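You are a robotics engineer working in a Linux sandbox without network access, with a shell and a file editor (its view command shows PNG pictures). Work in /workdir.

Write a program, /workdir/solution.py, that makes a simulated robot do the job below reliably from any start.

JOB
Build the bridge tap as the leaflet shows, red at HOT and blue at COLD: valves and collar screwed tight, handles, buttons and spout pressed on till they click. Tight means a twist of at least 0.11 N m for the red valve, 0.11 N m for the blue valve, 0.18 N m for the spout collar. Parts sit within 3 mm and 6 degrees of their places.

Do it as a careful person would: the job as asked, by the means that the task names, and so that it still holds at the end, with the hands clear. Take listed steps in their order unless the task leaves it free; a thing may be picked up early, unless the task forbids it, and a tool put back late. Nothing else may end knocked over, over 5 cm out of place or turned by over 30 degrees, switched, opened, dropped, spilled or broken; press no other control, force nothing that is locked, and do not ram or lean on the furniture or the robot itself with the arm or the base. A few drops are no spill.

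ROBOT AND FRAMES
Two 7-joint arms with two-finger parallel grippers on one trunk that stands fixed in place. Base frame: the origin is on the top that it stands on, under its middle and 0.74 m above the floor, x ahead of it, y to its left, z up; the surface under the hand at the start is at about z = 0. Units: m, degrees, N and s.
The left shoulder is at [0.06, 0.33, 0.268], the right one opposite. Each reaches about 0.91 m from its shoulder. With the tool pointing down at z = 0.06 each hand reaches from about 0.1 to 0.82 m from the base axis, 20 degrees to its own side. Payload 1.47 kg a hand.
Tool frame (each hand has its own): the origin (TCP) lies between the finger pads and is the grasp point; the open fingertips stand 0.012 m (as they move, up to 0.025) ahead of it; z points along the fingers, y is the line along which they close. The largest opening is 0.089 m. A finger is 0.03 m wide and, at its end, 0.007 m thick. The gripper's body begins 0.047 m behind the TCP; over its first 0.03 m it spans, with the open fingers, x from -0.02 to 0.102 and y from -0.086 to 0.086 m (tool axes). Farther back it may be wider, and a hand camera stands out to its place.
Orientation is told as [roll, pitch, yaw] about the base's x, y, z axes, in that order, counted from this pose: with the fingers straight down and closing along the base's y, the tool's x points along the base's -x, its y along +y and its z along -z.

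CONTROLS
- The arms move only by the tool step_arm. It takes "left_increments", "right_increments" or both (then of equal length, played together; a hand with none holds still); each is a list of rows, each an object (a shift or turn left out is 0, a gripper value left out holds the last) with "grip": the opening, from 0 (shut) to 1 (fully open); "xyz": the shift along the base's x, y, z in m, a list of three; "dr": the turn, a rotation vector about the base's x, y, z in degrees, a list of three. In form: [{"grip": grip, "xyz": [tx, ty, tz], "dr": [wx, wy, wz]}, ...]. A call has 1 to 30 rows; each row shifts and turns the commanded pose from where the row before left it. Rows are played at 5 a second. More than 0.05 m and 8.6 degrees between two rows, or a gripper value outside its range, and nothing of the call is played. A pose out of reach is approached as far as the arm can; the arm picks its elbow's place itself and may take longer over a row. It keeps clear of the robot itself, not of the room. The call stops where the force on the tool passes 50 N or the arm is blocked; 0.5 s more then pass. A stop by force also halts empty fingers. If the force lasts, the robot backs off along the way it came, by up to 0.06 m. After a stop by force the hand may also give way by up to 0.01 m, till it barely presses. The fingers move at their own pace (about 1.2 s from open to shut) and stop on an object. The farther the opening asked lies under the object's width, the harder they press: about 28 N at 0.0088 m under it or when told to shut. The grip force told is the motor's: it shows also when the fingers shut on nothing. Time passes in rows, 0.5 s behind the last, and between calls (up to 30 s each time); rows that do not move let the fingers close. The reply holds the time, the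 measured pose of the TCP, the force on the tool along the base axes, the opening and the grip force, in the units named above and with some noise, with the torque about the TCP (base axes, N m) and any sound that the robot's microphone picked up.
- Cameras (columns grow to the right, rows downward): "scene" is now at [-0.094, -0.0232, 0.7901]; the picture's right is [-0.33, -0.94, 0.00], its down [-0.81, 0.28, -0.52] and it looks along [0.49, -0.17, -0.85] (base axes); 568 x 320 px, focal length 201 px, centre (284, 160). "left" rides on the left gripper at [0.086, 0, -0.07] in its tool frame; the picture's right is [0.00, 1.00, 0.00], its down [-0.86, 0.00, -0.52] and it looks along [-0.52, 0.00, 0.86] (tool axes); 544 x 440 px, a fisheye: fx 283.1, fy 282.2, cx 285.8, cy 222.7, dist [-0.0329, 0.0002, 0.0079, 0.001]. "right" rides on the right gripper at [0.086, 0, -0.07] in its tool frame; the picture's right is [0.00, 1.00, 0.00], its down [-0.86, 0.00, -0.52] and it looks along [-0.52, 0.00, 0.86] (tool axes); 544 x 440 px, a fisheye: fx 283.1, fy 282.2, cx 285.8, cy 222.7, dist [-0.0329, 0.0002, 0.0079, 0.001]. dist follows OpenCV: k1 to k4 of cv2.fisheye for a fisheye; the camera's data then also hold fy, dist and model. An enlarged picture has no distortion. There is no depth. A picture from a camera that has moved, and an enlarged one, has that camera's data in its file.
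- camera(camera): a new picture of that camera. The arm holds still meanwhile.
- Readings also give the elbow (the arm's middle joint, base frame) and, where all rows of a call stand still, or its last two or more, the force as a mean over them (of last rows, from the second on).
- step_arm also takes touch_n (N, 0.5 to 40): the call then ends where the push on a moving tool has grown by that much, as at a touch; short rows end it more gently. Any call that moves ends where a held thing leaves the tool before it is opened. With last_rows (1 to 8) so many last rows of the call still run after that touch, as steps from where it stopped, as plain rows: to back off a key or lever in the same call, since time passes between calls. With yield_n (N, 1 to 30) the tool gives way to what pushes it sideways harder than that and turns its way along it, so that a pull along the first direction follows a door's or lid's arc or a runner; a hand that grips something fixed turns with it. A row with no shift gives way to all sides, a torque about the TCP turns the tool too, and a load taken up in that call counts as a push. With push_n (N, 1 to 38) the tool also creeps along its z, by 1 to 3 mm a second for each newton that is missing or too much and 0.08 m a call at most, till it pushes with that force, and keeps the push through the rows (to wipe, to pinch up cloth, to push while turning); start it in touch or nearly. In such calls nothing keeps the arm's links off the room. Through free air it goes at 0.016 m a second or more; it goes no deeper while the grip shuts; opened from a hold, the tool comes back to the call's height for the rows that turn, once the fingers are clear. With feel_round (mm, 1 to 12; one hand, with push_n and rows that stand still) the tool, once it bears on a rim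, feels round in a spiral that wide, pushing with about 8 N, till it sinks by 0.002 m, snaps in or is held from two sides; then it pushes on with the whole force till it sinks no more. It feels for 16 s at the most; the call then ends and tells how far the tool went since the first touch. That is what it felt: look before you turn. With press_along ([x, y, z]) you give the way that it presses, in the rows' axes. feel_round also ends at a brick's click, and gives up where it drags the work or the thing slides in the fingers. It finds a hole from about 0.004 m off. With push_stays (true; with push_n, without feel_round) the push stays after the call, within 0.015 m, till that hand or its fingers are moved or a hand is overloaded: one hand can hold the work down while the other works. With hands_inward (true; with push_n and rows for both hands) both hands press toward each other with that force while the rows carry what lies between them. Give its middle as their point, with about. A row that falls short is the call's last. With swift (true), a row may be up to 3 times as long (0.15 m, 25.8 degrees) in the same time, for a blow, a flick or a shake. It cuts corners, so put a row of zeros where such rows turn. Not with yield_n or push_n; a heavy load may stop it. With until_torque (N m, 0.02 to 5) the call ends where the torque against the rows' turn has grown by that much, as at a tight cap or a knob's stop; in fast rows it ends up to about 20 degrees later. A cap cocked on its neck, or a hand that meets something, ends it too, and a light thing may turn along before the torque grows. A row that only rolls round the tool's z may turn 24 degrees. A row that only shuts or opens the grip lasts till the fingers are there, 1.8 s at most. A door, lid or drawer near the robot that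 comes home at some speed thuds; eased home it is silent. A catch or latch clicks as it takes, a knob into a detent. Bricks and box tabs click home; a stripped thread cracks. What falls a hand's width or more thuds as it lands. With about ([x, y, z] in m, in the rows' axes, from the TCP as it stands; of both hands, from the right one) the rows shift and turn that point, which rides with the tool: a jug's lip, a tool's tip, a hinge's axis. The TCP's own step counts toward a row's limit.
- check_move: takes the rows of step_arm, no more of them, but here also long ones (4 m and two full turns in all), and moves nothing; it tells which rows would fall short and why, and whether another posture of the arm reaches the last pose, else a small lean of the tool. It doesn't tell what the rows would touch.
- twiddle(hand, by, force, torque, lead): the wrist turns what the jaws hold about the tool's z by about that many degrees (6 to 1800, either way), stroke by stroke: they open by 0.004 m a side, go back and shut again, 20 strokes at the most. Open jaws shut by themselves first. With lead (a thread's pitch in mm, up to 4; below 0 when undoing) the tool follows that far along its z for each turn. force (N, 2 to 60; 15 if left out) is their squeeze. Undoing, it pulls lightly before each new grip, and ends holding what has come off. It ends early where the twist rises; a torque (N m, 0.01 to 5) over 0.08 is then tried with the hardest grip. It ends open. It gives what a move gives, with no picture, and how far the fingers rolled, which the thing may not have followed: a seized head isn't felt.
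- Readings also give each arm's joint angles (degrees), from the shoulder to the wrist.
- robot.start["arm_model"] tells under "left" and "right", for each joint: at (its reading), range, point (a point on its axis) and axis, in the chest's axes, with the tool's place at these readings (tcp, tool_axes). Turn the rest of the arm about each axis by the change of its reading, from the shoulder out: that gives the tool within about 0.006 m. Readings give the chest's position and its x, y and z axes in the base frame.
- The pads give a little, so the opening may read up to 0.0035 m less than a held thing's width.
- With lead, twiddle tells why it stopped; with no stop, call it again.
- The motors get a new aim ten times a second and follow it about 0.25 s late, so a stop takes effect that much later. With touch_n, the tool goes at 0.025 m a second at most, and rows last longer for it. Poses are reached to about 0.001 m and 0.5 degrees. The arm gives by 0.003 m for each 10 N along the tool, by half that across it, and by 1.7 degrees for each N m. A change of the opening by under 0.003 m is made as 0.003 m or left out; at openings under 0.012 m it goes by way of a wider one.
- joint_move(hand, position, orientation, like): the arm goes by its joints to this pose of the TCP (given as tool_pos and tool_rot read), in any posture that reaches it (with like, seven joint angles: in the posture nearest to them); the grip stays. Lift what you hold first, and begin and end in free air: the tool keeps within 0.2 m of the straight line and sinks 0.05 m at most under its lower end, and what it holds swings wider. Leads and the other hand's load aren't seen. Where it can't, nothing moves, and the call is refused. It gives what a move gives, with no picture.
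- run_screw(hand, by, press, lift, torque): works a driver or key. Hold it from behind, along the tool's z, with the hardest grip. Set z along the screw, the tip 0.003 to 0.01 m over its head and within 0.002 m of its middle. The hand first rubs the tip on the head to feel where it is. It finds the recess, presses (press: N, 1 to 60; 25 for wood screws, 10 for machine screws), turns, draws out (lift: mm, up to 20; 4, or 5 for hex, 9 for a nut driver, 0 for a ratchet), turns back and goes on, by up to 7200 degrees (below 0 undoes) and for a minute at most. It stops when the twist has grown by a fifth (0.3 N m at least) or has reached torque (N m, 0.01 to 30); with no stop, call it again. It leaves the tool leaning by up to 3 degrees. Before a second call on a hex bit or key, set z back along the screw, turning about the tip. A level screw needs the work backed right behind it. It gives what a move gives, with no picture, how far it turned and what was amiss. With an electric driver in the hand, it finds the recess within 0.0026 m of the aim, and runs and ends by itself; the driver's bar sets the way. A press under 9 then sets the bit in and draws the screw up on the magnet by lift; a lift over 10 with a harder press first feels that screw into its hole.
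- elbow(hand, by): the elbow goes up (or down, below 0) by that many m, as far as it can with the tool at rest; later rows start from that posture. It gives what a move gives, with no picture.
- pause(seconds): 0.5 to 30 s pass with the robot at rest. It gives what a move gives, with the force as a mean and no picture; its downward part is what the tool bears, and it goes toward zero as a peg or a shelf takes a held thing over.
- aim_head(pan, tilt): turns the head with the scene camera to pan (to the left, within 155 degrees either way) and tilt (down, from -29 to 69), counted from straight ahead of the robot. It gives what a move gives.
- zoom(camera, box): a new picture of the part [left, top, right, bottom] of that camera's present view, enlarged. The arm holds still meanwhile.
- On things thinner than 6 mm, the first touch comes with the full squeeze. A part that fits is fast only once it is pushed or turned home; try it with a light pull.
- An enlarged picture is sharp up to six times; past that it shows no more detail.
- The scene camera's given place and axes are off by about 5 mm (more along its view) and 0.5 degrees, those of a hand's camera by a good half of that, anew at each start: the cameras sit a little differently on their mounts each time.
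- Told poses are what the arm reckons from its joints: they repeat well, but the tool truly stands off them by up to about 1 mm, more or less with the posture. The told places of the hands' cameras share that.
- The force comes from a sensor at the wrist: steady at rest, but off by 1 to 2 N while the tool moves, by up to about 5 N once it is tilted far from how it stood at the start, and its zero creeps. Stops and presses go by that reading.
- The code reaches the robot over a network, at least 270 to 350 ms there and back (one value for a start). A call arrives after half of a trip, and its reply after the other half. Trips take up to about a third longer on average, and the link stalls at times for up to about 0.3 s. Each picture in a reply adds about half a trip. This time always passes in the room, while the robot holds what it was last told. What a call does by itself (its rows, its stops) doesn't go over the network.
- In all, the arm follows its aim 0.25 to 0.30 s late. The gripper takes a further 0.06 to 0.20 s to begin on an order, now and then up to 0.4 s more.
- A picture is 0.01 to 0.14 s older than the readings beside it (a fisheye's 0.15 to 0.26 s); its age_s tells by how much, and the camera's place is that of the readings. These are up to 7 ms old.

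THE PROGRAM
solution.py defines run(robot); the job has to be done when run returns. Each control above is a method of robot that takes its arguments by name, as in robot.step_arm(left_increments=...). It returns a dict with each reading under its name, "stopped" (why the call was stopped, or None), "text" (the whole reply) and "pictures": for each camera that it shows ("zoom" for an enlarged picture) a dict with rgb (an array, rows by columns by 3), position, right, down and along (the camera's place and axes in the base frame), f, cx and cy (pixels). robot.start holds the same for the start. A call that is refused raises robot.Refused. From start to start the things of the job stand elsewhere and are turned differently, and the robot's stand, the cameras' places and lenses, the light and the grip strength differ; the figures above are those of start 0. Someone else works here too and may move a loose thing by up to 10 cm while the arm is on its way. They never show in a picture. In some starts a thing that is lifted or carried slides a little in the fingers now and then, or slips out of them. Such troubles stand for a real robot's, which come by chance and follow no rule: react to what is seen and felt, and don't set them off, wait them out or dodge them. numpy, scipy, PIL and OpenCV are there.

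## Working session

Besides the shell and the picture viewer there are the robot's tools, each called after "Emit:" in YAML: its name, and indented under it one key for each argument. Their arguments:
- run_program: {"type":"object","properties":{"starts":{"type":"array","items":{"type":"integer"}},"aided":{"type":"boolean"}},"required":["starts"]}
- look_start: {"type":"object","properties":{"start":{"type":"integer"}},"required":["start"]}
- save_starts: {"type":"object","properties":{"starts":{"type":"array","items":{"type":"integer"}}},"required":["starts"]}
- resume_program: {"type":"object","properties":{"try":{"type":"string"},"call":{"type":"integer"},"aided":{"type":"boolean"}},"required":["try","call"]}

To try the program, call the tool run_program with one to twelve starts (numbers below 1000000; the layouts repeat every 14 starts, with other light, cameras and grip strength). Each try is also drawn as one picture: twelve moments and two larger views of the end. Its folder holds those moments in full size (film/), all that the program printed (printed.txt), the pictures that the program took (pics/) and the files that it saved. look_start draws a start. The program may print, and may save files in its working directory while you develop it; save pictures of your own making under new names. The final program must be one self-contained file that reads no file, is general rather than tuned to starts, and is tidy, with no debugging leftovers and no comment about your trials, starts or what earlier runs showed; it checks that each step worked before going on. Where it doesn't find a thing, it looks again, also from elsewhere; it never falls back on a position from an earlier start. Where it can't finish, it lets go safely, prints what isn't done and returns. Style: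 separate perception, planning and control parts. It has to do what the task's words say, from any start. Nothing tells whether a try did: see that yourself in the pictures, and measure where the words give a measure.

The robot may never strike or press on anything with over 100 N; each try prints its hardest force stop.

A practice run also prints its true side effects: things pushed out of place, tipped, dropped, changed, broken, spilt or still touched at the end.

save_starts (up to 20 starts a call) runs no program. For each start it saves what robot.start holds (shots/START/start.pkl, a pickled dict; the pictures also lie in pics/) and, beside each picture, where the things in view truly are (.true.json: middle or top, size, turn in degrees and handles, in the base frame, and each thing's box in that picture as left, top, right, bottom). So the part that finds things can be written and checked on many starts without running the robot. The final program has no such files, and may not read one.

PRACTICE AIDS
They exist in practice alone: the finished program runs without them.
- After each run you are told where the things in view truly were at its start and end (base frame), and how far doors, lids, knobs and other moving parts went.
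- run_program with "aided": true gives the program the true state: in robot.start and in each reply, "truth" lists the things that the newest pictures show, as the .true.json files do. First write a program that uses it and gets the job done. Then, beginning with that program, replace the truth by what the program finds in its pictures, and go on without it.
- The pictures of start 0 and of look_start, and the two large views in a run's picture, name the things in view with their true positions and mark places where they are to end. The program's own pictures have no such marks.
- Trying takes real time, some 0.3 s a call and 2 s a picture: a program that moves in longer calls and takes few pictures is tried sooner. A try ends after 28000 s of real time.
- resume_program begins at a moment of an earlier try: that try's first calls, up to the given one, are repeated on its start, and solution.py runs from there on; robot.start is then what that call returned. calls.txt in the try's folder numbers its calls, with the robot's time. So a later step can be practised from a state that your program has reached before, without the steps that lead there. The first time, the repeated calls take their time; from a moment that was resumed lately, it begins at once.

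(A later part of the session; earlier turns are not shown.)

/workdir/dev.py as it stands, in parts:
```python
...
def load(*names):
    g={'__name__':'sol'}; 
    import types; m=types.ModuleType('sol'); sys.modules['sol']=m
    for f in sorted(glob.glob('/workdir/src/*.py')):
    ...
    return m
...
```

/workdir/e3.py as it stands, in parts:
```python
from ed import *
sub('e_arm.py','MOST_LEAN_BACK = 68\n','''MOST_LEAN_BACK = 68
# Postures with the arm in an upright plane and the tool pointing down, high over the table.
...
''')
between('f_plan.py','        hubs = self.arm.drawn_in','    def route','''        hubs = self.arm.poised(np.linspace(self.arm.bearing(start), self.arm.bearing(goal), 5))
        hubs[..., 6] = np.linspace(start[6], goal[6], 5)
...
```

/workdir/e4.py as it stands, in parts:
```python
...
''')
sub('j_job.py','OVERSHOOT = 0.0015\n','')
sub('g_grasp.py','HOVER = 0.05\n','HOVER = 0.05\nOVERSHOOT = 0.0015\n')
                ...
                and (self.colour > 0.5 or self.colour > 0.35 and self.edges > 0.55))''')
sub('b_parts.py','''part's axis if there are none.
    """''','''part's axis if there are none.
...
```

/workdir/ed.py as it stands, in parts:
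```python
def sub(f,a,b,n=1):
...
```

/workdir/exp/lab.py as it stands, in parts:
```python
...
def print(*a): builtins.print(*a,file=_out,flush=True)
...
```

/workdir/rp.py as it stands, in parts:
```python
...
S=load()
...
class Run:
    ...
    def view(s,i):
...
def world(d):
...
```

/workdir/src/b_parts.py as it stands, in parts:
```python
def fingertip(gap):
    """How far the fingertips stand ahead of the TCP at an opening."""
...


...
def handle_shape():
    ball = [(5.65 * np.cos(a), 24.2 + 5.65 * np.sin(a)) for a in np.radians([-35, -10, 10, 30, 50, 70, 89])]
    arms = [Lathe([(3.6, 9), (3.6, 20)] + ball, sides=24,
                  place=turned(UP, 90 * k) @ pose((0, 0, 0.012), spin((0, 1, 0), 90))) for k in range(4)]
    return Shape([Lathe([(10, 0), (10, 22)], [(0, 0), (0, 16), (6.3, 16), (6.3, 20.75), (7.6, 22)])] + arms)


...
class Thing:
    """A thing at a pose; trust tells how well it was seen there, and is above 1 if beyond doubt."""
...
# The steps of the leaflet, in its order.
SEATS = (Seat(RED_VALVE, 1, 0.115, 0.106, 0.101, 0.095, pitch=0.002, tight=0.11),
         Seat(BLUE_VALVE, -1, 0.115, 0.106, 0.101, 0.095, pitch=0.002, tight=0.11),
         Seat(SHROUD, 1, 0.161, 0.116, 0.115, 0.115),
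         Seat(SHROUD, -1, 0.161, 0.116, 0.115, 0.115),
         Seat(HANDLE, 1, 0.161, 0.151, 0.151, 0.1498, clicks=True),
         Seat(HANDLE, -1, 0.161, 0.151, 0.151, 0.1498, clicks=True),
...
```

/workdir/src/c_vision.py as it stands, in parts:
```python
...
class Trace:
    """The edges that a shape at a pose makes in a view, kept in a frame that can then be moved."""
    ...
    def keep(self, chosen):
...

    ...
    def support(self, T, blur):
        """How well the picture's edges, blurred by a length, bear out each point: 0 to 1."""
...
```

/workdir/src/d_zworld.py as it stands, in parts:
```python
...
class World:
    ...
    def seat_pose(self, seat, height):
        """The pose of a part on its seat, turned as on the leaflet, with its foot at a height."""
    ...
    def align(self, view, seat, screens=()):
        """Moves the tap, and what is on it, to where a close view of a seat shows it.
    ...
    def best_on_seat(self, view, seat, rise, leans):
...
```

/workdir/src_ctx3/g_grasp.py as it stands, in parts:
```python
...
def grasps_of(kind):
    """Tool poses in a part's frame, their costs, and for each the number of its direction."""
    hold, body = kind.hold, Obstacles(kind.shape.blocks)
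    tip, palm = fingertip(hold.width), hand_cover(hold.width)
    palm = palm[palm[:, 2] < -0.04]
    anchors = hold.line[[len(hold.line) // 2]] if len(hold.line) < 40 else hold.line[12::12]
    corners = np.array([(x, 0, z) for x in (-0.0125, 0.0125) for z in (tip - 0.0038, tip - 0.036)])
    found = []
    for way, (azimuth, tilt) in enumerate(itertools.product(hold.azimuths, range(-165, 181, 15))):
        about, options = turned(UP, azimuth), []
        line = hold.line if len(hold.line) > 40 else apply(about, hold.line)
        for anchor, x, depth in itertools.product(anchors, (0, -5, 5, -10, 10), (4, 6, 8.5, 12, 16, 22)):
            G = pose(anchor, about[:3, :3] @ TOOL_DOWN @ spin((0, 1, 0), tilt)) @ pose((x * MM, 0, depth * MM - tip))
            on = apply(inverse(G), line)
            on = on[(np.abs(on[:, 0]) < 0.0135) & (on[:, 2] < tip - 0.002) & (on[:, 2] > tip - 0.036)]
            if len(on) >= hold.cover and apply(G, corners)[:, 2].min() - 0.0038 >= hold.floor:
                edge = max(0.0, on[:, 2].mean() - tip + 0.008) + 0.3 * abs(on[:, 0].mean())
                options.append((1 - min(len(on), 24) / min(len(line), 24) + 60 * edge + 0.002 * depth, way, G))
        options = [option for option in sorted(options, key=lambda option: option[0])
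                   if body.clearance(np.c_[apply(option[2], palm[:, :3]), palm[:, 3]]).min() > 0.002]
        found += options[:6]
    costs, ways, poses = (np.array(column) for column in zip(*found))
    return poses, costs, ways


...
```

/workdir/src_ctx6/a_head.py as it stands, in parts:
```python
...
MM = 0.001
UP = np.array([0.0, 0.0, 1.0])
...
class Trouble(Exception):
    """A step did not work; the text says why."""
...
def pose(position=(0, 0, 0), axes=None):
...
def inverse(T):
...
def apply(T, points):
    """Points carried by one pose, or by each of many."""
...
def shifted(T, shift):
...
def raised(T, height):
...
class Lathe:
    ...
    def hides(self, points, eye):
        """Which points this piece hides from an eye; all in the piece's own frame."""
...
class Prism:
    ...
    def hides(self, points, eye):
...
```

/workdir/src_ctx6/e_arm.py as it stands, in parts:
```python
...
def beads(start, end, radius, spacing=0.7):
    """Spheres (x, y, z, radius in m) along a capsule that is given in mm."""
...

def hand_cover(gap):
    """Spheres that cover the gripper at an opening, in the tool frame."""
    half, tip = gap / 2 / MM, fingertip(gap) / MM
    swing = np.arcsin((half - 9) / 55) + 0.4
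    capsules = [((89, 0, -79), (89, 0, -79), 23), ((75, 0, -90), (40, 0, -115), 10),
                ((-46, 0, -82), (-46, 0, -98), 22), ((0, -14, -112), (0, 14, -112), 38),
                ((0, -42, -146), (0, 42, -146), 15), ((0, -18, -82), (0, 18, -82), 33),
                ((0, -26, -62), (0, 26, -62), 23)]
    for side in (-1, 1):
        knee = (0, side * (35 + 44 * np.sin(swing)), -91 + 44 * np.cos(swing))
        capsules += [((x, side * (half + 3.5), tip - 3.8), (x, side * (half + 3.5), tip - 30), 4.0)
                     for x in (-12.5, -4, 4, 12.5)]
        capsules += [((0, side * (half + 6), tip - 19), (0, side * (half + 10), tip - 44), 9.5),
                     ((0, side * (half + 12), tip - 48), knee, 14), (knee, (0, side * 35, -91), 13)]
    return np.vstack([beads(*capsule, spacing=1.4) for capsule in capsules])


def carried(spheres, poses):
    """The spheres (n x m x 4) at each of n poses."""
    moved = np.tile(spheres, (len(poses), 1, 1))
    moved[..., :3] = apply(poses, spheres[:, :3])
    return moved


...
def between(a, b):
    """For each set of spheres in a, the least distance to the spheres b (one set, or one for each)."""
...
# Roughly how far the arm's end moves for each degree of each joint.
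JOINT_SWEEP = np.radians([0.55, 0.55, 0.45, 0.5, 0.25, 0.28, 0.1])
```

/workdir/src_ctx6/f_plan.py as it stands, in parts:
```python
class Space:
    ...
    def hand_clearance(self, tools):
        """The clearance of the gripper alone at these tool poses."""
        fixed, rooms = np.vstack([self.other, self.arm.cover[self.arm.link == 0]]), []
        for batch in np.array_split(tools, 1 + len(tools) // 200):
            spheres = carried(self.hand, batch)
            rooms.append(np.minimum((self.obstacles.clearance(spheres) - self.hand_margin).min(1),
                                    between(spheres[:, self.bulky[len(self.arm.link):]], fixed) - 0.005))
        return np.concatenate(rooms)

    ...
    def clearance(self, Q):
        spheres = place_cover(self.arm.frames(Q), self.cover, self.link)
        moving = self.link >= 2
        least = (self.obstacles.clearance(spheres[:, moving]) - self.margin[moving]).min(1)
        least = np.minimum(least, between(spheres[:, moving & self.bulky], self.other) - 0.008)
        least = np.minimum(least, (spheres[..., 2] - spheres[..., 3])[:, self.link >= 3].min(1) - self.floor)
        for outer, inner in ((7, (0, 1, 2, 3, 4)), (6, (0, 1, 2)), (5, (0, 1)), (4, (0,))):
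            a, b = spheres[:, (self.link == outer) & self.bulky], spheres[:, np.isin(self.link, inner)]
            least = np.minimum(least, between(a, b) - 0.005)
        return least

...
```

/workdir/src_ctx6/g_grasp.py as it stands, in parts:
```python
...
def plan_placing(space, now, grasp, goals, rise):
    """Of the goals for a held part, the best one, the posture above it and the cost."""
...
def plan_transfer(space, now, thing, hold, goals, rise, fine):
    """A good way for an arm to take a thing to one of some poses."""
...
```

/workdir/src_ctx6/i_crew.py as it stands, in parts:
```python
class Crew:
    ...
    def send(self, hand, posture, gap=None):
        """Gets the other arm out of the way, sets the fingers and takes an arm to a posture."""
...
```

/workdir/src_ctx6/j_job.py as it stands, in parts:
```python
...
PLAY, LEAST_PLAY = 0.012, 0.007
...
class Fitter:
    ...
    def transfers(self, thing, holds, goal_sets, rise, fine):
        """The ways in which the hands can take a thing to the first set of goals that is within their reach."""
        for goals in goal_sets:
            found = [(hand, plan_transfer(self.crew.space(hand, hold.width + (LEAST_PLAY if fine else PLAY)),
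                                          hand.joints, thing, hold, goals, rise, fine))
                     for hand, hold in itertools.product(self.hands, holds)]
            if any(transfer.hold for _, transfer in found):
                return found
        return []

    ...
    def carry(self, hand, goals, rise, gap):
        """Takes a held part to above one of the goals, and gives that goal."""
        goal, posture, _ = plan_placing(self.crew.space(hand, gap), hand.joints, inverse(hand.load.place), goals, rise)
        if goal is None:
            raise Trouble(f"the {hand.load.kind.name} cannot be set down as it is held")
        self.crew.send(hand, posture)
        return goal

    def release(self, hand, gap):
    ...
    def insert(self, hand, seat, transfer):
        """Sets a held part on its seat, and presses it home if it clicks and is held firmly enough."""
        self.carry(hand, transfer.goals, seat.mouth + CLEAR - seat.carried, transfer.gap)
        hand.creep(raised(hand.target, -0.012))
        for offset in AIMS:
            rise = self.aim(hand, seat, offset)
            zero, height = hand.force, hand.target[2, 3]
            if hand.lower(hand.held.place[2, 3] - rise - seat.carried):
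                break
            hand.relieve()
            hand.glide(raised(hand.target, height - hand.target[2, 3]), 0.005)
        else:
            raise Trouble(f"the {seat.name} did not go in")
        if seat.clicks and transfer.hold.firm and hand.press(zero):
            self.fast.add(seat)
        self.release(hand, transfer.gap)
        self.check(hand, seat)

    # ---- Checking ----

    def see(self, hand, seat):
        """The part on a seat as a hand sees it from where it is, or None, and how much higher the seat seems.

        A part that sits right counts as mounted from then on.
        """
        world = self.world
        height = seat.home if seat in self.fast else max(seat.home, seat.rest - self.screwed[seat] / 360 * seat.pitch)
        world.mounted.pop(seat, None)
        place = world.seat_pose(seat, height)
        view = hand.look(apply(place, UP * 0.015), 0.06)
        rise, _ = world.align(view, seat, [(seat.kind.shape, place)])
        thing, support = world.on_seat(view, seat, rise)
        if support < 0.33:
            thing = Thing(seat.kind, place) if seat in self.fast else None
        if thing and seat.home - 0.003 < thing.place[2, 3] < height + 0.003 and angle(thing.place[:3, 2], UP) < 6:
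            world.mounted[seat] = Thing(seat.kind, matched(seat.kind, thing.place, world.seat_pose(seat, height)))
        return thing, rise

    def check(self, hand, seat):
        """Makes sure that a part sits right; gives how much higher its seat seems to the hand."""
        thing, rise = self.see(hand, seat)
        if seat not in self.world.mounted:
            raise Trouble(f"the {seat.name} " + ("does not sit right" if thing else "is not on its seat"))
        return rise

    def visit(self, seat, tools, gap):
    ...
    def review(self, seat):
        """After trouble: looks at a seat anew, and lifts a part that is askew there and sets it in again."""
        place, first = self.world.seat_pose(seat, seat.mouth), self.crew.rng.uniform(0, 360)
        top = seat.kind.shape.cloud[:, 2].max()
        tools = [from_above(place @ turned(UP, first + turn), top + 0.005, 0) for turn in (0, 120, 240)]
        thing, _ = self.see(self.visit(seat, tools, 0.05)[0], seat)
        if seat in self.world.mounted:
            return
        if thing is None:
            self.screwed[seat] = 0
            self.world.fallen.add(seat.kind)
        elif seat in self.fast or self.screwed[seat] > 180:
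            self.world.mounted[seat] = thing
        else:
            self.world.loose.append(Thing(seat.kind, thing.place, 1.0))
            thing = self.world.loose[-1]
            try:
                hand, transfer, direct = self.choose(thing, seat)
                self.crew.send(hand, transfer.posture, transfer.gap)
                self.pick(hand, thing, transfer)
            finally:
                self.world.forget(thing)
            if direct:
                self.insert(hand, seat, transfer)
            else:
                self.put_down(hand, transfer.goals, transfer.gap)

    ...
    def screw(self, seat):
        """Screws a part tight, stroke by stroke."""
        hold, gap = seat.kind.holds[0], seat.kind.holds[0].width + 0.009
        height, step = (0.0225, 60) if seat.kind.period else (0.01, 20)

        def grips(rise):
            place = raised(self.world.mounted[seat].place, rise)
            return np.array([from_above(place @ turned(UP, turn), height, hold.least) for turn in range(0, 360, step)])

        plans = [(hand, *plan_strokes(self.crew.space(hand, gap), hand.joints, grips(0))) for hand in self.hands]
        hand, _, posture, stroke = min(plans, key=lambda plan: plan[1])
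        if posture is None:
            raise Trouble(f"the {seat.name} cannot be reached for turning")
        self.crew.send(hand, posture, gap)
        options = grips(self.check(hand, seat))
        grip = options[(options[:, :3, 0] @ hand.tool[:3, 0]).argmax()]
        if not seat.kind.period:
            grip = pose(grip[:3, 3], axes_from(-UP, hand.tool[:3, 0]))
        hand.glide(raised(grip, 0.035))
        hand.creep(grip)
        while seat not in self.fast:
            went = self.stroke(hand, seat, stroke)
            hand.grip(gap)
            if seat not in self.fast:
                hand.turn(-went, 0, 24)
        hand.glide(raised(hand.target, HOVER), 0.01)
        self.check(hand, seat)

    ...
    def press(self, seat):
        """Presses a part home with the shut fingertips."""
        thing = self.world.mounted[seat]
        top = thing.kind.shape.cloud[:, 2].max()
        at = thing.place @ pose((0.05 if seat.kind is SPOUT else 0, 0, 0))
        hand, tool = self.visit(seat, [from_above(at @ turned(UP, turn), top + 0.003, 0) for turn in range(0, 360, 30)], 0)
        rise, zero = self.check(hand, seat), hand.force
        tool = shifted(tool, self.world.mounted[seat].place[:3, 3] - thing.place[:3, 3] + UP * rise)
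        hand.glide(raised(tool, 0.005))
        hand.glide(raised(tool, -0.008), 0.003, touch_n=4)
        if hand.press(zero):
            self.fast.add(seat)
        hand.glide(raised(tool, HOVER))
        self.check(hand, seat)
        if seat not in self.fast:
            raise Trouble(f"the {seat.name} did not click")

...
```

```bash
cd /workdir && cat src/d_zfind.py; cat t22.py; cat lay.py | head -40
```

```text
def grown(mask, pixels):
    return cv2.dilate(mask, np.ones((2 * int(pixels + 0.5) + 1,) * 2, np.uint8)) > 0


class Evidence:
    """What a view shows of each colour that neither the table nor the things known so far account for."""

    def __init__(self, view, table, things=()):
        self.view, self.things, self.explained = view, [], view.likeness[..., 0].copy()
        top = Shape([Prism(rectangle(*np.outer(table.half - 0.015, (-1, 1)).ravel() / MM), -1, 0)], 1)
        self.open = ~view.blind & (silhouette(view, top, table.place) > 0)
        self.open[[0, -1]] = self.open[:, [0, -1]] = False
        for shape, place in view.screens:
            self.open &= ~grown(silhouette(view, shape, place), 0.001 * view.scale(place[:3, 3]))
        self.gains = (view.likeness - self.explained[..., None]) * self.open[..., None]
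        for thing in things:
            self.add(thing)

    def add(self, thing):
        """Accounts for a thing. Others may stand before its wooden parts, or be hidden behind it."""
        view, shape = self.view, thing.kind.shape
        for colour in shape.colours:
            mask = silhouette(view, shape, thing.place, colour=colour)
            at = np.nonzero(grown(mask, (0.0015 + 0.015 * shape.radius) * view.scale(thing.middle)) & self.open)
            likeness = view.likeness[at]
            own = np.sqrt(likeness[:, COLOURS.index(colour)]) if colour == "wood" else 1
            self.explained[at] = np.maximum(self.explained[at], own)
            self.gains[at] = np.maximum(likeness - self.explained[at][:, None], 0)
        self.things.append(thing)

    def gain(self, points, colours, shifts=np.zeros(3)):
        """How much better these colours would explain the picture at these points, moved by each of the shifts."""
        view = self.view
        lens = view.camera[:3, :3] @ np.array([[view.f, 0, 0], [0, view.f, 0], [*(view.centre + 0.5), 1]])
        a, b = np.float32((points - view.eye) @ lens), np.float32(shifts @ lens)[..., None, :]
        depth = np.maximum(a[..., 2] + b[..., 2], 0.005)
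        column, row = (np.clip((a[..., k] + b[..., k]) / depth, 0, view.size[k] - 1).astype(np.int32) for k in (0, 1))
        return self.gains.ravel()[(row * view.size[0] + column) * len(COLOURS) + colours]

    def near(self, points, kind):
        """Which points appear close to unexplained pixels of a kind's main colour."""
        view, colour = self.view, np.bincount(kind.shape.skin[2]).argmax()
        step = 1 + int(0.0015 * view.f / view.eye[2])
        blur = 1 + int(kind.shape.radius * view.f / view.eye[2] / step)
        news = cv2.blur(np.maximum(self.gains[::step, ::step, colour], 0), (blur, blur))
        pixels = view.project(points)
        return view.shows(pixels) & (view.read(news, np.minimum(pixels / step, np.array(news.shape[::-1]) - 1)) > 0.08)


def floor_under(points, kind, upright, things):
    """The height at which a thing of a kind would rest at each of these points."""
    floor = np.zeros(len(points))
    for thing in things:
        top = thing.kind.shape.pieces[0]
        if top.colour == "wood" and kind.holds:
            over = top.holds(apply(inverse(thing.place), points * (1, 1, 0) + UP * top.high / 2), 0)
            floor[over] = thing.kind.hole[2] if upright and kind.bed is thing.kind else top.high
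    return floor


def settled(shape, T, floor):
    """A pose moved up or down till the shape rests at a height."""
    return raised(T, floor - (shape.cloud @ T[2, :3]).min() - T[2, 3])


def shown(view, shape, T, stride):
    """The surface samples of a shape that face a view, their colours, and the areas that they present to it."""
    points, normals, colours, area = shape.skin
    points, eye = points[::stride], apply(inverse(T), view.eye)
    nearness = np.linalg.norm(eye - shape.middle) / np.linalg.norm(eye - points, axis=1)
    areas = (unit(eye - points) * normals[::stride]).sum(1) * nearness ** 2 * area * stride
    index = np.flatnonzero(areas > 0)
    index = index[~shape.hides(points[index], eye)]
    return points[index], colours[::stride][index], areas[index]


def spacing_of(kind):
    """How closely the table is searched for a kind of thing."""
    return float(np.clip(kind.shape.radius / 12, 0.004, 0.02))


def sharpened(evidences, thing):
    """A thing slid and turned a little, to where it explains most."""
    shape, T = thing.kind.shape, thing.place
    pivot, swings = pose(shape.middle), (0, -1, 1, -2, 2) if abs(T[2, 2]) < 0.7 or thing.kind.period else (0,)
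    steps = np.array(list(itertools.product(range(-2, 3), range(-2, 3), [0], [0], [0], swings)), float)
    steps[:, 5] *= 1.5 / shape.radius
    for size in (0.7, 0.35, 0.18):
        poses, gains = nudged(T @ pivot, steps * size * spacing_of(thing.kind)) @ inverse(pivot), 0
        for evidence in evidences:
            points, colours, areas = shown(evidence.view, shape, T, 1)
            gains = gains + evidence.gain(apply(poses, points), colours) @ areas
        T = poses[gains.argmax()]
    return Thing(thing.kind, T)


def holes_for(kind, things):
    """The places where a thing of a kind can stand in one of these things."""
    holes = [apply(thing.place @ turned(UP, turn), thing.kind.hole)
             for thing in things if thing.kind is kind.bed for turn in (0, 180)]
    return np.reshape(holes, (-1, 3))


def sightings(evidences, kind, rests, table, bases):
    """Rough poses at which a thing of a kind would explain much, each with the area that it would."""
    points, normals, colours, area = kind.shape.skin
    spacing, found = spacing_of(kind), []
    grid = table.cells(spacing)
    for tilt, roll in rests:
        rest = spin((0, 1, 0), tilt) @ spin(UP, roll)
        rest = settled(kind.shape, pose(-rest @ kind.shape.middle * (tilt != 0), rest), 0)
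        cells = grid + UP * floor_under(grid, kind, False, bases)[:, None]
        if kind.bed and tilt == 0:
            cells = np.vstack([holes_for(kind, bases), cells[:0 if kind is SPOUT else None]])
        middles = cells + UP * apply(rest, kind.shape.middle)[2]
        cells = cells[np.any([evidence.near(middles, kind) for evidence in evidences], axis=0)]
        period, turn = 360 if tilt % 180 else kind.period, np.degrees(1.3 * spacing / kind.shape.radius) + 5
        poses = [turned(UP, yaw) @ rest for yaw in np.linspace(0, period, max(1, round(period / turn)), endpoint=False)]
        some = np.flatnonzero(normals @ rest[2, :3] > -0.4)[::9]
        gains, whole = np.zeros((2, len(poses), len(cells)))
        for evidence in evidences:
            sight = np.float32(unit(evidence.view.eye - cells) * area * 9)
            for k, T in enumerate(poses):
                facing = np.maximum(sight @ np.float32(T[:3, :3] @ normals[some].T), 0)
                gains[k] += (evidence.gain(apply(T, points[some]), colours[some], cells) * facing).sum(1)
                whole[k] = np.maximum(whole[k], facing.sum(1))
        gains[gains < (0.1 if usual(Thing(kind, rest)) else 0.3) * whole] = 0
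        for _ in range(8):
            if gains.max(initial=0) > 0:
                k, cell = np.unravel_index(gains.argmax(), gains.shape)
                found.append((gains[k, cell], Thing(kind, shifted(poses[k], cells[cell]))))
                gains[:, np.linalg.norm(cells - cells[cell], axis=1) < min(0.6 * kind.shape.radius, 0.05)] = 0
    return sorted(found, key=lambda sighting: -sighting[0])


def resting(thing, T, floor):
    """The place function for a thing that rests at a height and may slide, turn and rock."""
    kind, axis = thing.kind, T[:3, 2]
    lying = abs(axis[2]) < 0.7
    turns = [UP * np.degrees(0.003 / kind.shape.radius)] if lying or kind.period else []
    if lying and kind is not SPOUT:
        turns += [unit(np.cross(UP, axis)) * 4] + [axis * 15] * (kind.period > 0)
    elif kind.bed and not lying:
        turns += [(1.5, 0, 0), (0, 1.5, 0)]
    place, count = freed(T, np.eye(3)[:2] * 0.003, turns, kind.shape.middle)
    return (lambda numbers: settled(kind.shape, place(numbers), floor)), count


def refined(views, thing, others, slacks=()):
    """A thing moved from a rough pose to where its edges are in the views, after a search as wide as each slack."""
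    shape, T, screens = thing.kind.shape, thing.place, [other.screen for other in others]
    floor = floor_under(T[None, :3, 3], thing.kind, T[2, 2] > 0.7, others)[0]
    for slack in slacks:
        offsets = np.linspace(-slack, slack, 11)
        steps = np.array(list(itertools.product(offsets, offsets, [0], [0], [0], offsets / shape.radius)))
        T = best_supported([Trace(view, shape, T, screens, most=100) for view in views], nudged(T, steps), slack / 8)
    for reaches in ((0.004, 0.003, 0.002), (0.002, 0.0012, 0.0008)):
        traces = [Trace(view, shape, T, screens, most=150) for view in views]
        T = fit(traces, *resting(thing, T, floor), reaches)[0]
    return Thing(thing.kind, T)


def propped(thing, others):
    """Whether a thing can stay as it is: the spout stands only in a hole of its block."""
    misses = np.linalg.norm(holes_for(thing.kind, others) - thing.place[:3, 3], axis=1)
    return thing.kind is not SPOUT or thing.place[2, 2] < 0.7 or misses.min(initial=1) < 0.01


@dataclass
class Rating:
    """How a view bears out a thing.

    seen is the share of it in sight, colour and edges tell how well these agree, clear is the share
    of its surroundings that is accounted for, and news the share of it that nothing else explains.
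    """
    seen: float = 0.0
    colour: float = 0.0
    edges: float = 0.0
    clear: float = 0.0
    news: float = 0.0
    area: float = 0.0

    @property
    def good(self):
        return (self.seen > 0.4 and self.edges > 0.38 and self.news > 0.12
                and (self.colour > 0.5 or self.colour > 0.35 and self.edges > 0.55))

    @property
    def sure(self):
        return self.good and self.seen > 0.85 and self.clear > 0.75 and self.edges > 0.45

    @property
    def merit(self):
        return self.news * self.area * self.edges ** 2 * self.clear


def rate(evidence, thing):
    view, screens = evidence.view, [other.screen for other in evidence.things]
    points, colours, areas = shown(view, *thing.screen, 3)
    index, trace = unhidden(view, apply(thing.place, points), screens), Trace(view, *thing.screen, screens, most=150)
    if len(index) == 0 or len(trace) < 10:
        return Rating()
    points, colours, weights = apply(thing.place, points[index]), colours[index], areas[index]
    likeness = view.read(view.likeness, view.project(points))[np.arange(len(index)), colours]
    rim, normals = trace.drawn(thing.place)
    halo = np.vstack([rim + normals * side * 0.003 * trace.scale for side in (-1, 1)])
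    mask = silhouette(view, *thing.screen)
    inside = [view.read(mask, halo + off * 0.002 * trace.scale) for off in np.vstack([np.eye(2), -np.eye(2)])]
    halo = halo[~np.any(inside, axis=0) & view.read(evidence.open, halo)]
    return Rating(weights.sum() / areas.sum(), weights @ likeness / weights.sum(),
                  trace.support(thing.place, 0.0006).mean(),
                  np.mean(view.read(evidence.explained, halo) > 0.25) if len(halo) else 1.0,
                  weights @ evidence.gain(points, colours) / weights.sum(), weights.sum())


def usual(thing):
    """Whether a thing rests as it was set out, and not as it may after a fall."""
    return thing.place[2, 2] > 0.7 or not thing.kind.falls


def winners(evidence, guesses):
    """Lets rough guesses compete for the unexplained pixels; gives those that hold."""
    queue, won = [(0.8 * gain, thing, None) for gain, thing in guesses], []
    while queue:
        _, thing, rivals = queue.pop(max(range(len(queue)), key=lambda k: queue[k][0]))
        if rivals is None:
            points, colours, areas = shown(evidence.view, *thing.screen, 7)
            if evidence.gain(apply(thing.place, points), colours) @ areas <= 0.1 * areas.sum():
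                continue
            thing = refined([evidence.view], sharpened([evidence], thing), evidence.things)
        rating = rate(evidence, thing) if propped(thing, evidence.things) else Rating()
        if rating.good and rivals == len(won):
            thing.trust = rating.sure + rating.seen * rating.edges * rating.clear
            evidence.add(thing)
            won.append(thing)
        elif rating.good:
            queue.append((rating.merit * (1 if usual(thing) else 0.7), thing, len(won)))
    return won


def with_labels(views, tap):
    """The tap turned so that its labels are on its -x side, and the sign of y on the side marked HOT."""
    spots = np.stack(np.meshgrid(np.linspace(-0.046, -0.032, 6), np.linspace(-0.018, 0.018, 12), 0.03), -1).reshape(-1, 3)
    readings = []
    for T, hot in itertools.product((tap.place, tap.place @ turned(UP, 180)), (1, -1)):
        score = 0.0
        for view, (side, colour) in itertools.product(views, ((hot, "red"), (-hot, "blue"))):
            points = apply(T, spots + (0, 0.09 * side, 0))
            pixels = view.project(points[unhidden(view, points, [tap.screen])])
            score += view.read(view.likeness, pixels)[:, COLOURS.index(colour)].sum() / len(spots)
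        readings.append((score, T, hot))
    second, best = sorted(readings, key=lambda reading: reading[0])[-2:]
    return (Thing(TAP, best[1]), best[2]) if best[0] > 0.25 + 2 * second[0] else (None, 0)
"""planning on the true layouts with the real Crew/Fitter"""
from ds import *; import time,types
np.set_printoptions(precision=2,suppress=True,linewidth=220)
S=load(); TAPS={**{n:(0.23,-0.05,0) for n in (1,4,6,10)},**{n:(0.23,-0.25,0) for n in (2,7,9,11,12,13)},5:(0.23,-0.15,0),**{n:(0.3394,-0.297,45) for n in (0,3,8)}}
def setup(n):
    c=S.Crew(types.SimpleNamespace(start=pickle.load(open(f'shots/{n}/start.pkl','rb')))); w=c.world
    TT=true_things(S,n); w.leaflet=[t for t in TT if t.kind is S.LEAFLET][0]; w.loose=[t for t in TT if t is not w.leaflet]
    x,y,a=TAPS[n]; w.tap=S.Thing(S.TAP,S.pose((x,y,0),S.spin(S.UP,a))); w.hot=1
    for h in c.hands: put(h,c.berths[h])
    return c,S.Fitter(c)
def put(h,q): h.link.readings[h.side+'_joint angles']=list(q)
EX=[0]; _ex=S.Space.shortest
def ex(s,*a): EX[0]+=1; return _ex(s,*a)
S.Space.shortest=ex
def go(c,h,q,gap,load=None):
    put(h.other,c.berths[h.other]); EX[0]=0
    way=c.space(h,gap,None,load).route(h.joints,q,c.rng); s='NOWAY' if way is None else ('R%d/'%EX[0] if EX[0]>1 else '')+'%d:'%len(way)+'%.1f'%sum(np.abs(b-a)@S.JOINT_SWEEP for a,b in zip(way,way[1:]))
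    put(h,q); F=h.arm.frames([q])[0]
    return '%s %s'%(str(np.round(q).astype(int)).replace('  ',' ').replace('  ',' '),s)
if __name__=='__main__':
  ONLY=os.environ.get('ONLY','')
  for n in [int(a) for a in sys.argv[1:]]:
    c,f=setup(n); w=c.world; print('--',n,'berths',[np.round(c.berths[h]).astype(int) for h in c.hands])
    for seat in S.SEATS:
      th=w.known(seat.kind)[0]; moved=False
      for rep in range(3 if ONLY in seat.name and (ONLY!='valve' or seat.pitch) else 0):
        t0=time.time(); h,tr,direct=f.choose(th,seat); dt=time.time()-t0
        a=go(c,h,tr.posture,tr.gap); w.forget(th); hgt=seat.carried
        goal,q,_=S.plan_placing(c.space(h,tr.gap),h.joints,tr.grasp,tr.goals,seat.mouth+S.CLEAR-hgt if direct else S.HOVER)
        b=go(c,h,q,tr.hold.width,S.cover_of(th.kind.shape,S.inverse(tr.grasp)))
        print('%-11s'%seat.kind.name[:11],th.middle[:2],h.side[0],'D' if direct else 'RELAY','%.1f'%tr.cost,'%.0f/%.0f'%(S.angle((th.place@tr.grasp)[:3,2],-S.UP),S.angle((goal@tr.grasp)[:3,2],-S.UP)),'%.0fs'%dt,a,'->',b,flush=True)
        if direct: break
        th=S.Thing(th.kind,goal); w.loose.append(th); f.setbacks.update({(seat,x,False):3 for x in c.hands})
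      w.forget(th); w.mounted[seat]=S.Thing(seat.kind,w.seat_pose(seat,seat.home))
import json,glob,pickle
for s in range(14):
    T={}
    for f in glob.glob(f'shots/{s}/pics/*.true.json'):
        for t in json.load(open(f))['things']:
            T[(t['name'],tuple(t.get('centre',t.get('top'))))]=t
    d=pickle.load(open(f'shots/{s}/start.pkl','rb'))
    print('---',s,d['left_tool_pos'],d['right_tool_pos'],d['head pan, tilt'],d['chest position'], d['pictures']['scene']['position'])
    for k,t in sorted(T.items()):
        print('  ',k[0],k[1],t['size'],t['yaw'],t['tilt'],t['foot_top_z'],{a:b for a,b in t.items() if a not in('name','centre','size','yaw','tilt','foot_top_z','box')})
```

```bash
cd /workdir && cp -r src src_ctx7 && cat ed.py && cat rp.py && cat t27.py && grep -c . runs/025_start14/out.txt && grep -E "refused:" runs/025_start14/out.txt | sed 's/.*refused: //; s/ at .*//' | awk '{print $1, $2}' | sort | awk '{a[$1]=a[$1]" "$2} END{for(k in a) print k, a[k]}'; ls runs | tail -32 | tr '\n' ' '
```

```text
def sub(f,a,b,n=1):
    f='/workdir/src/'+f; s=open(f).read(); assert s.count(a)>=1,(f,a); open(f,'w').write(s.replace(a,b) if n==0 else s.replace(a,b,n))
def between(f,a,b,new):
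    f='/workdir/src/'+f; s=open(f).read(); i=s.index(a); j=s.index(b,i+1) if b else len(s); open(f,'w').write(s[:i]+new+s[j:])
"""offline replay of a run's views"""
import glob,pickle,numpy as np,cv2,sys,os,re
from PIL import Image
from dev import *
S=load()
KINDS={k.name:k for k in S.BLOCKS+S.PARTS+(S.TAP,S.LEAFLET)}
class Run:
    def __init__(s,name):
        s.dir=sorted(glob.glob('/workdir/runs/*%s'%name))[-1] if not os.path.isdir('/workdir/runs/'+name) else '/workdir/runs/'+name
        d=pickle.load(open(s.dir+'/log.pkl','rb')); s.meta={v['id']:v for v in d['views']}; s.events=d['events']
        s.pics=sorted(glob.glob(s.dir+'/pics/*_zoom.png'),key=lambda f:int(os.path.basename(f).split('_')[0]))
    def rgb(s,i):
        f=s.dir+'/v%03d.jpg'%i
        return np.array(Image.open(f if os.path.exists(f) else s.pics[i-1]).convert('RGB'))
    def view(s,i):
        if isinstance(i,tuple): return S.stitched([s.view(k) for k in i])
        m=s.meta[i]
        v=S.View(dict(rgb=s.rgb(i),f=m['f'],cx=m['cx'],cy=m['cy']),m['camera'],m['body'],[(S.fingers_shape(m['gap']),m['tool'])]); v.id=i
        return v
    def event(s,kind,view):
        return next(e for e in s.events if e['kind']==kind and (e['view']==view or isinstance(e['view'],tuple) and view in e['view']))
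def thing(p): return S.Thing(KINDS[p[0]],p[1].copy(),p[2])
def world(d):
    w=S.World(S.Table(d['table'][0],*(2*d['table'][1]))); w.tap=d['tap'] and thing(d['tap']); w.leaflet=d['leaflet'] and thing(d['leaflet']); w.hot=d['hot']
    w.loose=[thing(p) for p in d['loose']]; w.mounted={S.SEATS[k]:thing(p) for k,p in d['mounted'].items()}; w.fallen={KINDS[n] for n in d['fallen']}
    return w
def montage(ims,cols,out='m.png',size=544):
    ims=[cv2.resize(i,(size,size),interpolation=cv2.INTER_AREA) if i.shape[:2]!=(size,size) else i for i in ims]
    while len(ims)%cols: ims.append(np.zeros_like(ims[0]))
    cv2.imwrite(out,np.vstack([np.hstack(ims[k:k+cols]) for k in range(0,len(ims),cols)]))
def show(r,i,overlay=True):
    ev=[e for e in r.events if e['view']==i or isinstance(e['view'],tuple) and i in e['view']]
    v=r.view(ev[0]['view'] if ev else i); im=draw(S,v,[],gamma=0.8); held=[]
    for e in ev if overlay else []:
        if e['kind']=='held':
            t,sh=S.in_fingers(v,thing(e['thing']),v.screens[0][1]); held=[t.screen]; draw(S,v,[t.screen],col=(255,255,0),im=im)
        if e['kind']=='align':
            w=world(e['world']); seat=S.SEATS[e['seat']]; sc=[(seat.kind.shape,p) for p in e['screens']]
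            z,_=w.align(v,seat,sc); bb=[(t.kind.shape,S.raised(t.place,z)) for t in w.built]; draw(S,v,bb,bb+sc,im=im)
        if e['kind']=='on_seat':
            w=world(e['world']); t,s=w.on_seat(v,S.SEATS[e['seat']],e['rise']); draw(S,v,[t.screen],[x.screen for x in w.built],col=(255,0,255),im=im)
        if e['kind']=='update':
            w=world(e['world']); draw(S,v,[t.screen for t in w.loose],col=(0,0,255),im=im); won=w.update(v); draw(S,v,[t.screen for t in won+w.fixed],im=im)
    cv2.putText(im,str(i),(5,20),0,0.7,(0,255,255),2)
    return im
if __name__=='__main__':
    a=sys.argv[1:]; plain='-p' in a; a=[x for x in a if x!='-p']; ims=[]
    for x in a:
        if not x.isdigit(): r=Run(x)
        else: ims.append(show(r,int(x),not plain))
    montage(ims,min(3,len(ims)) if len(ims)!=4 else 2)
from rp import *
import time
TRUE={1:(230,-50),4:(230,-50),2:(230,-250),5:(230,-150)}
def run(names,variants):
  for name in names:
    r=Run(name); k=int(name.split('start')[1])%14
    for e in r.events:
        if e['kind']!='align': continue
        v=r.view(e['view']); seat=S.SEATS[e['seat']]; sc=[(seat.kind.shape,p) for p in e['screens']]
        m=r.meta[e['view']]; out=[]
        for zp,zs,tilt in variants:
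            S.ZP,S.ZS,S.TILT=zp,zs,tilt
            w=world(e['world']); t=time.time(); rise,share=w.align(v,seat,sc); t=time.time()-t
            p=w.seat_pose(seat,seat.mouth)[:3,3]; d=(p*1000-np.r_[np.add(TRUE[k],(0,90*seat.side)),0])@S.spin(S.UP,S.heading(p-v.eye))
            out.append('%5.1f %5.1f %5.1f (%.2f)'%(d[0],d[1],rise*1000,share))
        print(name[-6:],e['view'],m['hand'][0],e['seat'],'pitch %3.0f'%S.angle(p-v.eye,-S.UP),' | '.join(out),'%.1fs'%t,flush=True)
if __name__=='__main__':
    run(sys.argv[1:],[((10,10,20),0.001,[])])
88
self71  10.8 13.0 17.1 23.7 7.7
oth6  0.8 17.0
oth7  13.0 13.2 15.1 15.3 16.1 5.1 5.2 6.4 7.9
self70  12.0 13.0 14.7 16.8 17.2 17.9 7.1 8.9
self61  14.6 16.8 8.5
010_start1 011_start15 011_start29 011_start43 012_start29 013_start29 014_start29 015_start29 016_start29 017_start29 018_start29 019_start29 020_start29 021_start14 021_start16 021_start17 021_start18 021_start19 021_start20 021_start21 021_start22 021_start23 021_start24 021_start25 021_start29 023_start1 023_start4 024_start1 024_start2 024_start4 024_start5 025_start14 
```

```bash
cd /workdir && cat > /tmp/e1.py <<'EOF'
from ed import *
# 1. closed fingers
between('e_arm.py','def hand_cover(gap):','def carried(','''def finger_cover(gap):
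    """Spheres that cover the ends of the fingers at an opening, in the tool frame."""
    half, tip = gap / 2 / MM, fingertip(gap) / MM
    return np.vstack([beads((x, side * (half + 3.5), tip - 3.8), (x, side * (half + 3.5), tip - 30), 4.0, spacing=1.4)
                      for side in (-1, 1) for x in (-12.5, -4, 4, 12.5)])


def hand_cover(gap):
    """Spheres that cover the gripper at an opening, in the tool frame."""
    half, tip = gap / 2 / MM, fingertip(gap) / MM
    swing = np.arcsin((half - 9) / 55) + 0.4
    capsules = [((89, 0, -79), (89, 0, -79), 23), ((75, 0, -90), (40, 0, -115), 10),
                ((-46, 0, -82), (-46, 0, -98), 22), ((0, -14, -112), (0, 14, -112), 38),
                ((0, -42, -146), (0, 42, -146), 15), ((0, -18, -82), (0, 18, -82), 33),
                ((0, -26, -62), (0, 26, -62), 23)]
    for side in (-1, 1):
        knee = (0, side * (35 + 44 * np.sin(swing)), -91 + 44 * np.cos(swing))
        capsules += [((0, side * (half + 6), tip - 19), (0, side * (half + 10), tip - 44), 9.5),
                     ((0, side * (half + 12), tip - 48), knee, 14), (knee, (0, side * 35, -91), 13)]
    return np.vstack([beads(*capsule, spacing=1.4) for capsule in capsules] + [finger_cover(gap)])


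''')
sub('j_job.py','''            found = [(hand, plan_transfer(self.crew.space(hand, hold.width + (LEAST_PLAY if fine else PLAY)),
                                          hand.joints, thing, hold, goals, rise, fine))
                     for hand, hold in itertools.product(self.hands, holds)]
''','''            found = []
            for hand, hold in itertools.product(self.hands, holds):
                space = self.crew.space(hand, hold.width + (LEAST_PLAY if fine else PLAY), load=finger_cover(hold.least))
                found.append((hand, plan_transfer(space, hand.joints, thing, hold, goals, rise, fine)))
''')
sub('j_job.py','''        goal, posture, _ = plan_placing(self.crew.space(hand, gap), hand.joints, inverse(hand.load.place), goals, rise)
        if goal is None:
            raise Trouble(f"the {hand.load.kind.name} cannot be set down as it is held")
        self.crew.send(hand, posture)
        return goal
''','''        space = self.crew.space(hand, gap, load=finger_cover(hand.gap))
        for grace in (0, 0.002, 0.004):
            goal, posture, _ = plan_placing(space, hand.joints, inverse(hand.load.place), goals + pose(UP * grace) - pose(), rise)
            if goal is not None:
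                self.crew.send(hand, posture)
                return goal
        raise Trouble(f"the {hand.load.kind.name} cannot be set down as it is held")
''')
sub('b_parts.py','0.115, 0.106, 0.101','0.115, 0.108, 0.101',0)
# 4. margins
sub('f_plan.py','''JOINT_SWEEP = np.radians([0.55, 0.55, 0.45, 0.5, 0.25, 0.28, 0.1])
''','''JOINT_SWEEP = np.radians([0.55, 0.55, 0.45, 0.5, 0.25, 0.28, 0.1])
# The robot refuses to bring its own links nearer to each other than about this.
OWN_MARGIN = 0.018
''')
sub('f_plan.py','fixed) - 0.005))','fixed) - OWN_MARGIN))')
sub('f_plan.py','self.other) - 0.008)','self.other) - OWN_MARGIN)')
sub('f_plan.py','between(a, b) - 0.005)','between(a, b) - (OWN_MARGIN if outer >= 6 else 0.005))')
# 2. rise
sub('j_job.py','''        def grips(rise):
            place = raised(self.world.mounted[seat].place, rise)
''','''        def grips():
            place = self.world.mounted[seat].place
''')
sub('j_job.py','grips(0))) for','grips())) for')
sub('j_job.py','''        options = grips(self.check(hand, seat))
''','''        self.check(hand, seat)
        options = grips()
''')
sub('j_job.py','''        rise, zero = self.check(hand, seat), hand.force
        tool = shifted(tool, self.world.mounted[seat].place[:3, 3] - thing.place[:3, 3] + UP * rise)
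''','''        self.check(hand, seat)
        tool, zero = shifted(tool, self.world.mounted[seat].place[:3, 3] - thing.place[:3, 3]), hand.force
''')
sub('j_job.py','''        """The part on a seat as a hand sees it from where it is, or None, and how much higher the seat seems.
''','''        """The part on a seat as a hand sees it from where it is, or None.
''')
sub('j_job.py','        return thing, rise\n','        return thing\n')
sub('j_job.py','''        """Makes sure that a part sits right; gives how much higher its seat seems to the hand."""
        thing, rise = self.see(hand, seat)
''','''        """Makes sure that a part sits right."""
        thing = self.see(hand, seat)
''')
sub('j_job.py','''else "is not on its seat"))
        return rise
''','''else "is not on its seat"))
''')
sub('j_job.py','thing, _ = self.see(self.visit','thing = self.see(self.visit')
# 5. handle model
sub('b_parts.py','[(0, 0), (0, 16), (6.3, 16), (6.3, 20.75), (7.6, 22)]','[(6.3, 0), (4.5, 1.8), (4.5, 11), (0, 11), (0, 16), (6.3, 16), (6.3, 20.75), (7.6, 22)]')
EOF
python3 /tmp/e1.py && cat dev.py | head -40 && cat > t28.py <<'EOF'
from rp import *
import time
def bare(w,view,thing,rise):
    screens=[b.screen for b in w.built]; sup=[]; into=S.inverse(thing.place)
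    for b in w.built:
        P=S.raised(b.place,rise)
        tr=S.Trace(view,b.kind.shape,P,[(s,S.raised(p,rise)) for s,p in screens],most=2000)
        if len(tr)==0: continue
        tr.keep(thing.kind.shape.hides(S.apply(into@b.place,tr.points),S.apply(into,view.eye-S.UP*rise)))
        if len(tr): sup+=list(tr.support(P,0.0006))
    return (np.mean(sup) if sup else 0),len(sup)
for name in sys.argv[1:]:
    r=Run(name)
    for e in r.events:
        if e['kind']!='on_seat': continue
        v=r.view(e['view']); w=world(e['world']); seat=S.SEATS[e['seat']]
        rise,_=w.align(v,seat,[(seat.kind.shape,w.seat_pose(seat,seat.home))])
        t,s=w.best_on_seat(v,seat,rise,[np.zeros(3)])
        print(name[-6:],e['view'],seat.name,'z %.1f sup %.2f'%(t.place[2,3]*1000-seat.home*1000,s),'bare %.2f n %d'%bare(w,v,S.Thing(seat.kind,w.seat_pose(seat,seat.rest)),rise),flush=True)
EOF
export OMP_NUM_THREADS=1 OPENBLAS_NUM_THREADS=1; (python3 t28.py 024_start1 024_start2 > /tmp/a.txt &  python3 t28.py 024_start4 024_start5 > /tmp/b.txt; wait); cat /tmp/a.txt /tmp/b.txt
```

```text
_start1 ('left', 'blue valve', False) 3 [ 0.3 -0.  -0.1] [0.3 0.  0.1]
_start1 ('left', 'cross handle', False) 18 [-0.1 -0.  -0.1] [0.2 0.  0.1]
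_start1 ('left', 'red valve', False) 3 [ 0.1 -0.   0. ] [0.2 0.1 0.4]
_start1 ('left', 'tap', np.False_) 16 [-0.5  0.9  0.8] [0.4 0.3 0.8]
_start1 ('left', 'tap', np.True_) 6 [-0.   0.9  0.6] [0.1 0.2 0.2]
_start1 ('left', 'valve shroud', False) 3 [ 0.1 -0.  -0.1] [0. 0. 0.]
_start1 ('right', 'blue valve', False) 6 [ 0.2 -0.  -0.1] [0.2 0.1 0.1]
_start1 ('right', 'cross handle', False) 13 [-0.1  0.   0. ] [0.2 0.  0.1]
_start1 ('right', 'red valve', False) 2 [-0.1 -0.4  0.2] [0.  0.5 0.2]
_start1 ('right', 'tap', np.False_) 2 [-1.  -1.2  0.7] [0.9 0.6 0.5]
_start1 ('right', 'tap', np.True_) 1 [-1.4 -1.2  1.9] [0. 0. 0.]
_start2 ('left', 'blue valve', False) 3 [ 0.2 -0.  -0.2] [0.2 0.1 0.2]
_start2 ('left', 'red valve', False) 7 [-0.1 -0.  -0.1] [0.4 0.1 0.4]
_start2 ('left', 'tap', np.False_) 8 [-1.6  0.8  0.5] [0.6 0.5 0.1]
_start2 ('left', 'tap', np.True_) 4 [-0.7  0.2 -0.1] [0.1 0.2 0. ]
_start2 ('right', 'blue valve', False) 6 [ 0.1 -0.  -0.1] [0.3 0.1 0.3]
_start2 ('right', 'red valve', False) 10 [ 0.1 -0.  -0.1] [0.4 0.  0.1]
_start2 ('right', 'tap', np.False_) 2 [-0.6 -0.8  1. ] [0.2 0.5 0.2]
_start2 ('right', 'tap', np.True_) 4 [-1.  -1.5  0.4] [0.1 0.2 0.4]
_start4 ('left', 'blue valve', False) 19 [-0.6  0.   0.7] [0.2 0.  0.3]
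_start4 ('left', 'red valve', False) 11 [-0.1 -0.   0. ] [0.3 0.  0.3]
_start4 ('left', 'tap', np.False_) 8 [ 0.7 -0.5  1.1] [0.3 0.6 0.5]
_start4 ('left', 'tap', np.True_) 18 [ 0.8 -0.3 -0.6] [0.2 0.2 0.2]
_start4 ('right', 'blue valve', False) 6 [-0.1  0.   0.1] [0.2 0.1 0.1]
_start4 ('right', 'red valve', False) 9 [0.  0.  0.3] [0.3 0.1 0.3]
_start4 ('right', 'tap', np.False_) 2 [0.2 1.  1.5] [0.4 0.1 0.1]
_start4 ('right', 'tap', np.True_) 3 [-0.7  1.6  0.2] [0.1 0.1 0. ]
_start5 ('left', 'blue valve', False) 12 [-0.1  0.   0.1] [0.1 0.  0.2]
_start5 ('left', 'tap', np.False_) 2 [-0.5  0.5  1.8] [0.  0.2 0.3]
_start5 ('left', 'tap', np.True_) 7 [-1.1  0.2  1.9] [0.4 0.1 0.3]
_start5 ('right', 'blue valve', False) 28 [ 0.1  0.  -0.2] [0.2 0.  0.3]
_start5 ('right', 'red valve', False) 3 [ 0.1  0.  -0.2] [0.2 0.1 0.2]
_start5 ('right', 'tap', np.False_) 8 [-0.7 -0.1  0.9] [0.8 0.7 0.4]
_start5 ('right', 'tap', np.True_) 19 [-2.  -0.1  1.5] [0.1 0.1 0.1]Traceback (most recent call last):
  File "/tmp/e1.py", line 49, in <module>
    sub('f_plan.py','''JOINT_SWEEP = np.radians([0.55, 0.55, 0.45, 0.5, 0.25, 0.28, 0.1])
    ~~~^^^^^^^^^^^^^^^^^^^^^^^^^^^^^^^^^^^^^^^^^^^^^^^^^^^^^^^^^^^^^^^^^^^^^^^^^^^^^^^^^^
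    ''','''JOINT_SWEEP = np.radians([0.55, 0.55, 0.45, 0.5, 0.25, 0.28, 0.1])
    ^^^^^^^^^^^^^^^^^^^^^^^^^^^^^^^^^^^^^^^^^^^^^^^^^^^^^^^^^^^^^^^^^^^^^^^^^
    # The robot refuses to bring its own links nearer to each other than about this.
    ^^^^^^^^^^^^^^^^^^^^^^^^^^^^^^^^^^^^^^^^^^^^^^^^^^^^^^^^^^^^^^^^^^^^^^^^^^^^^^^^
    OWN_MARGIN = 0.018
    ^^^^^^^^^^^^^^^^^^
    ''')
    ^^^^
  File "/workdir/ed.py", line 2, in sub
    f='/workdir/src/'+f; s=open(f).read(); assert s.count(a)>=1,(f,a); open(f,'w').write(s.replace(a,b) if n==0 else s.replace(a,b,n))
                                                  ^^^^^^^^^^^^^
AssertionError: ('/workdir/src/f_plan.py', 'JOINT_SWEEP = np.radians([0.55, 0.55, 0.45, 0.5, 0.25, 0.28, 0.1])\n')
```

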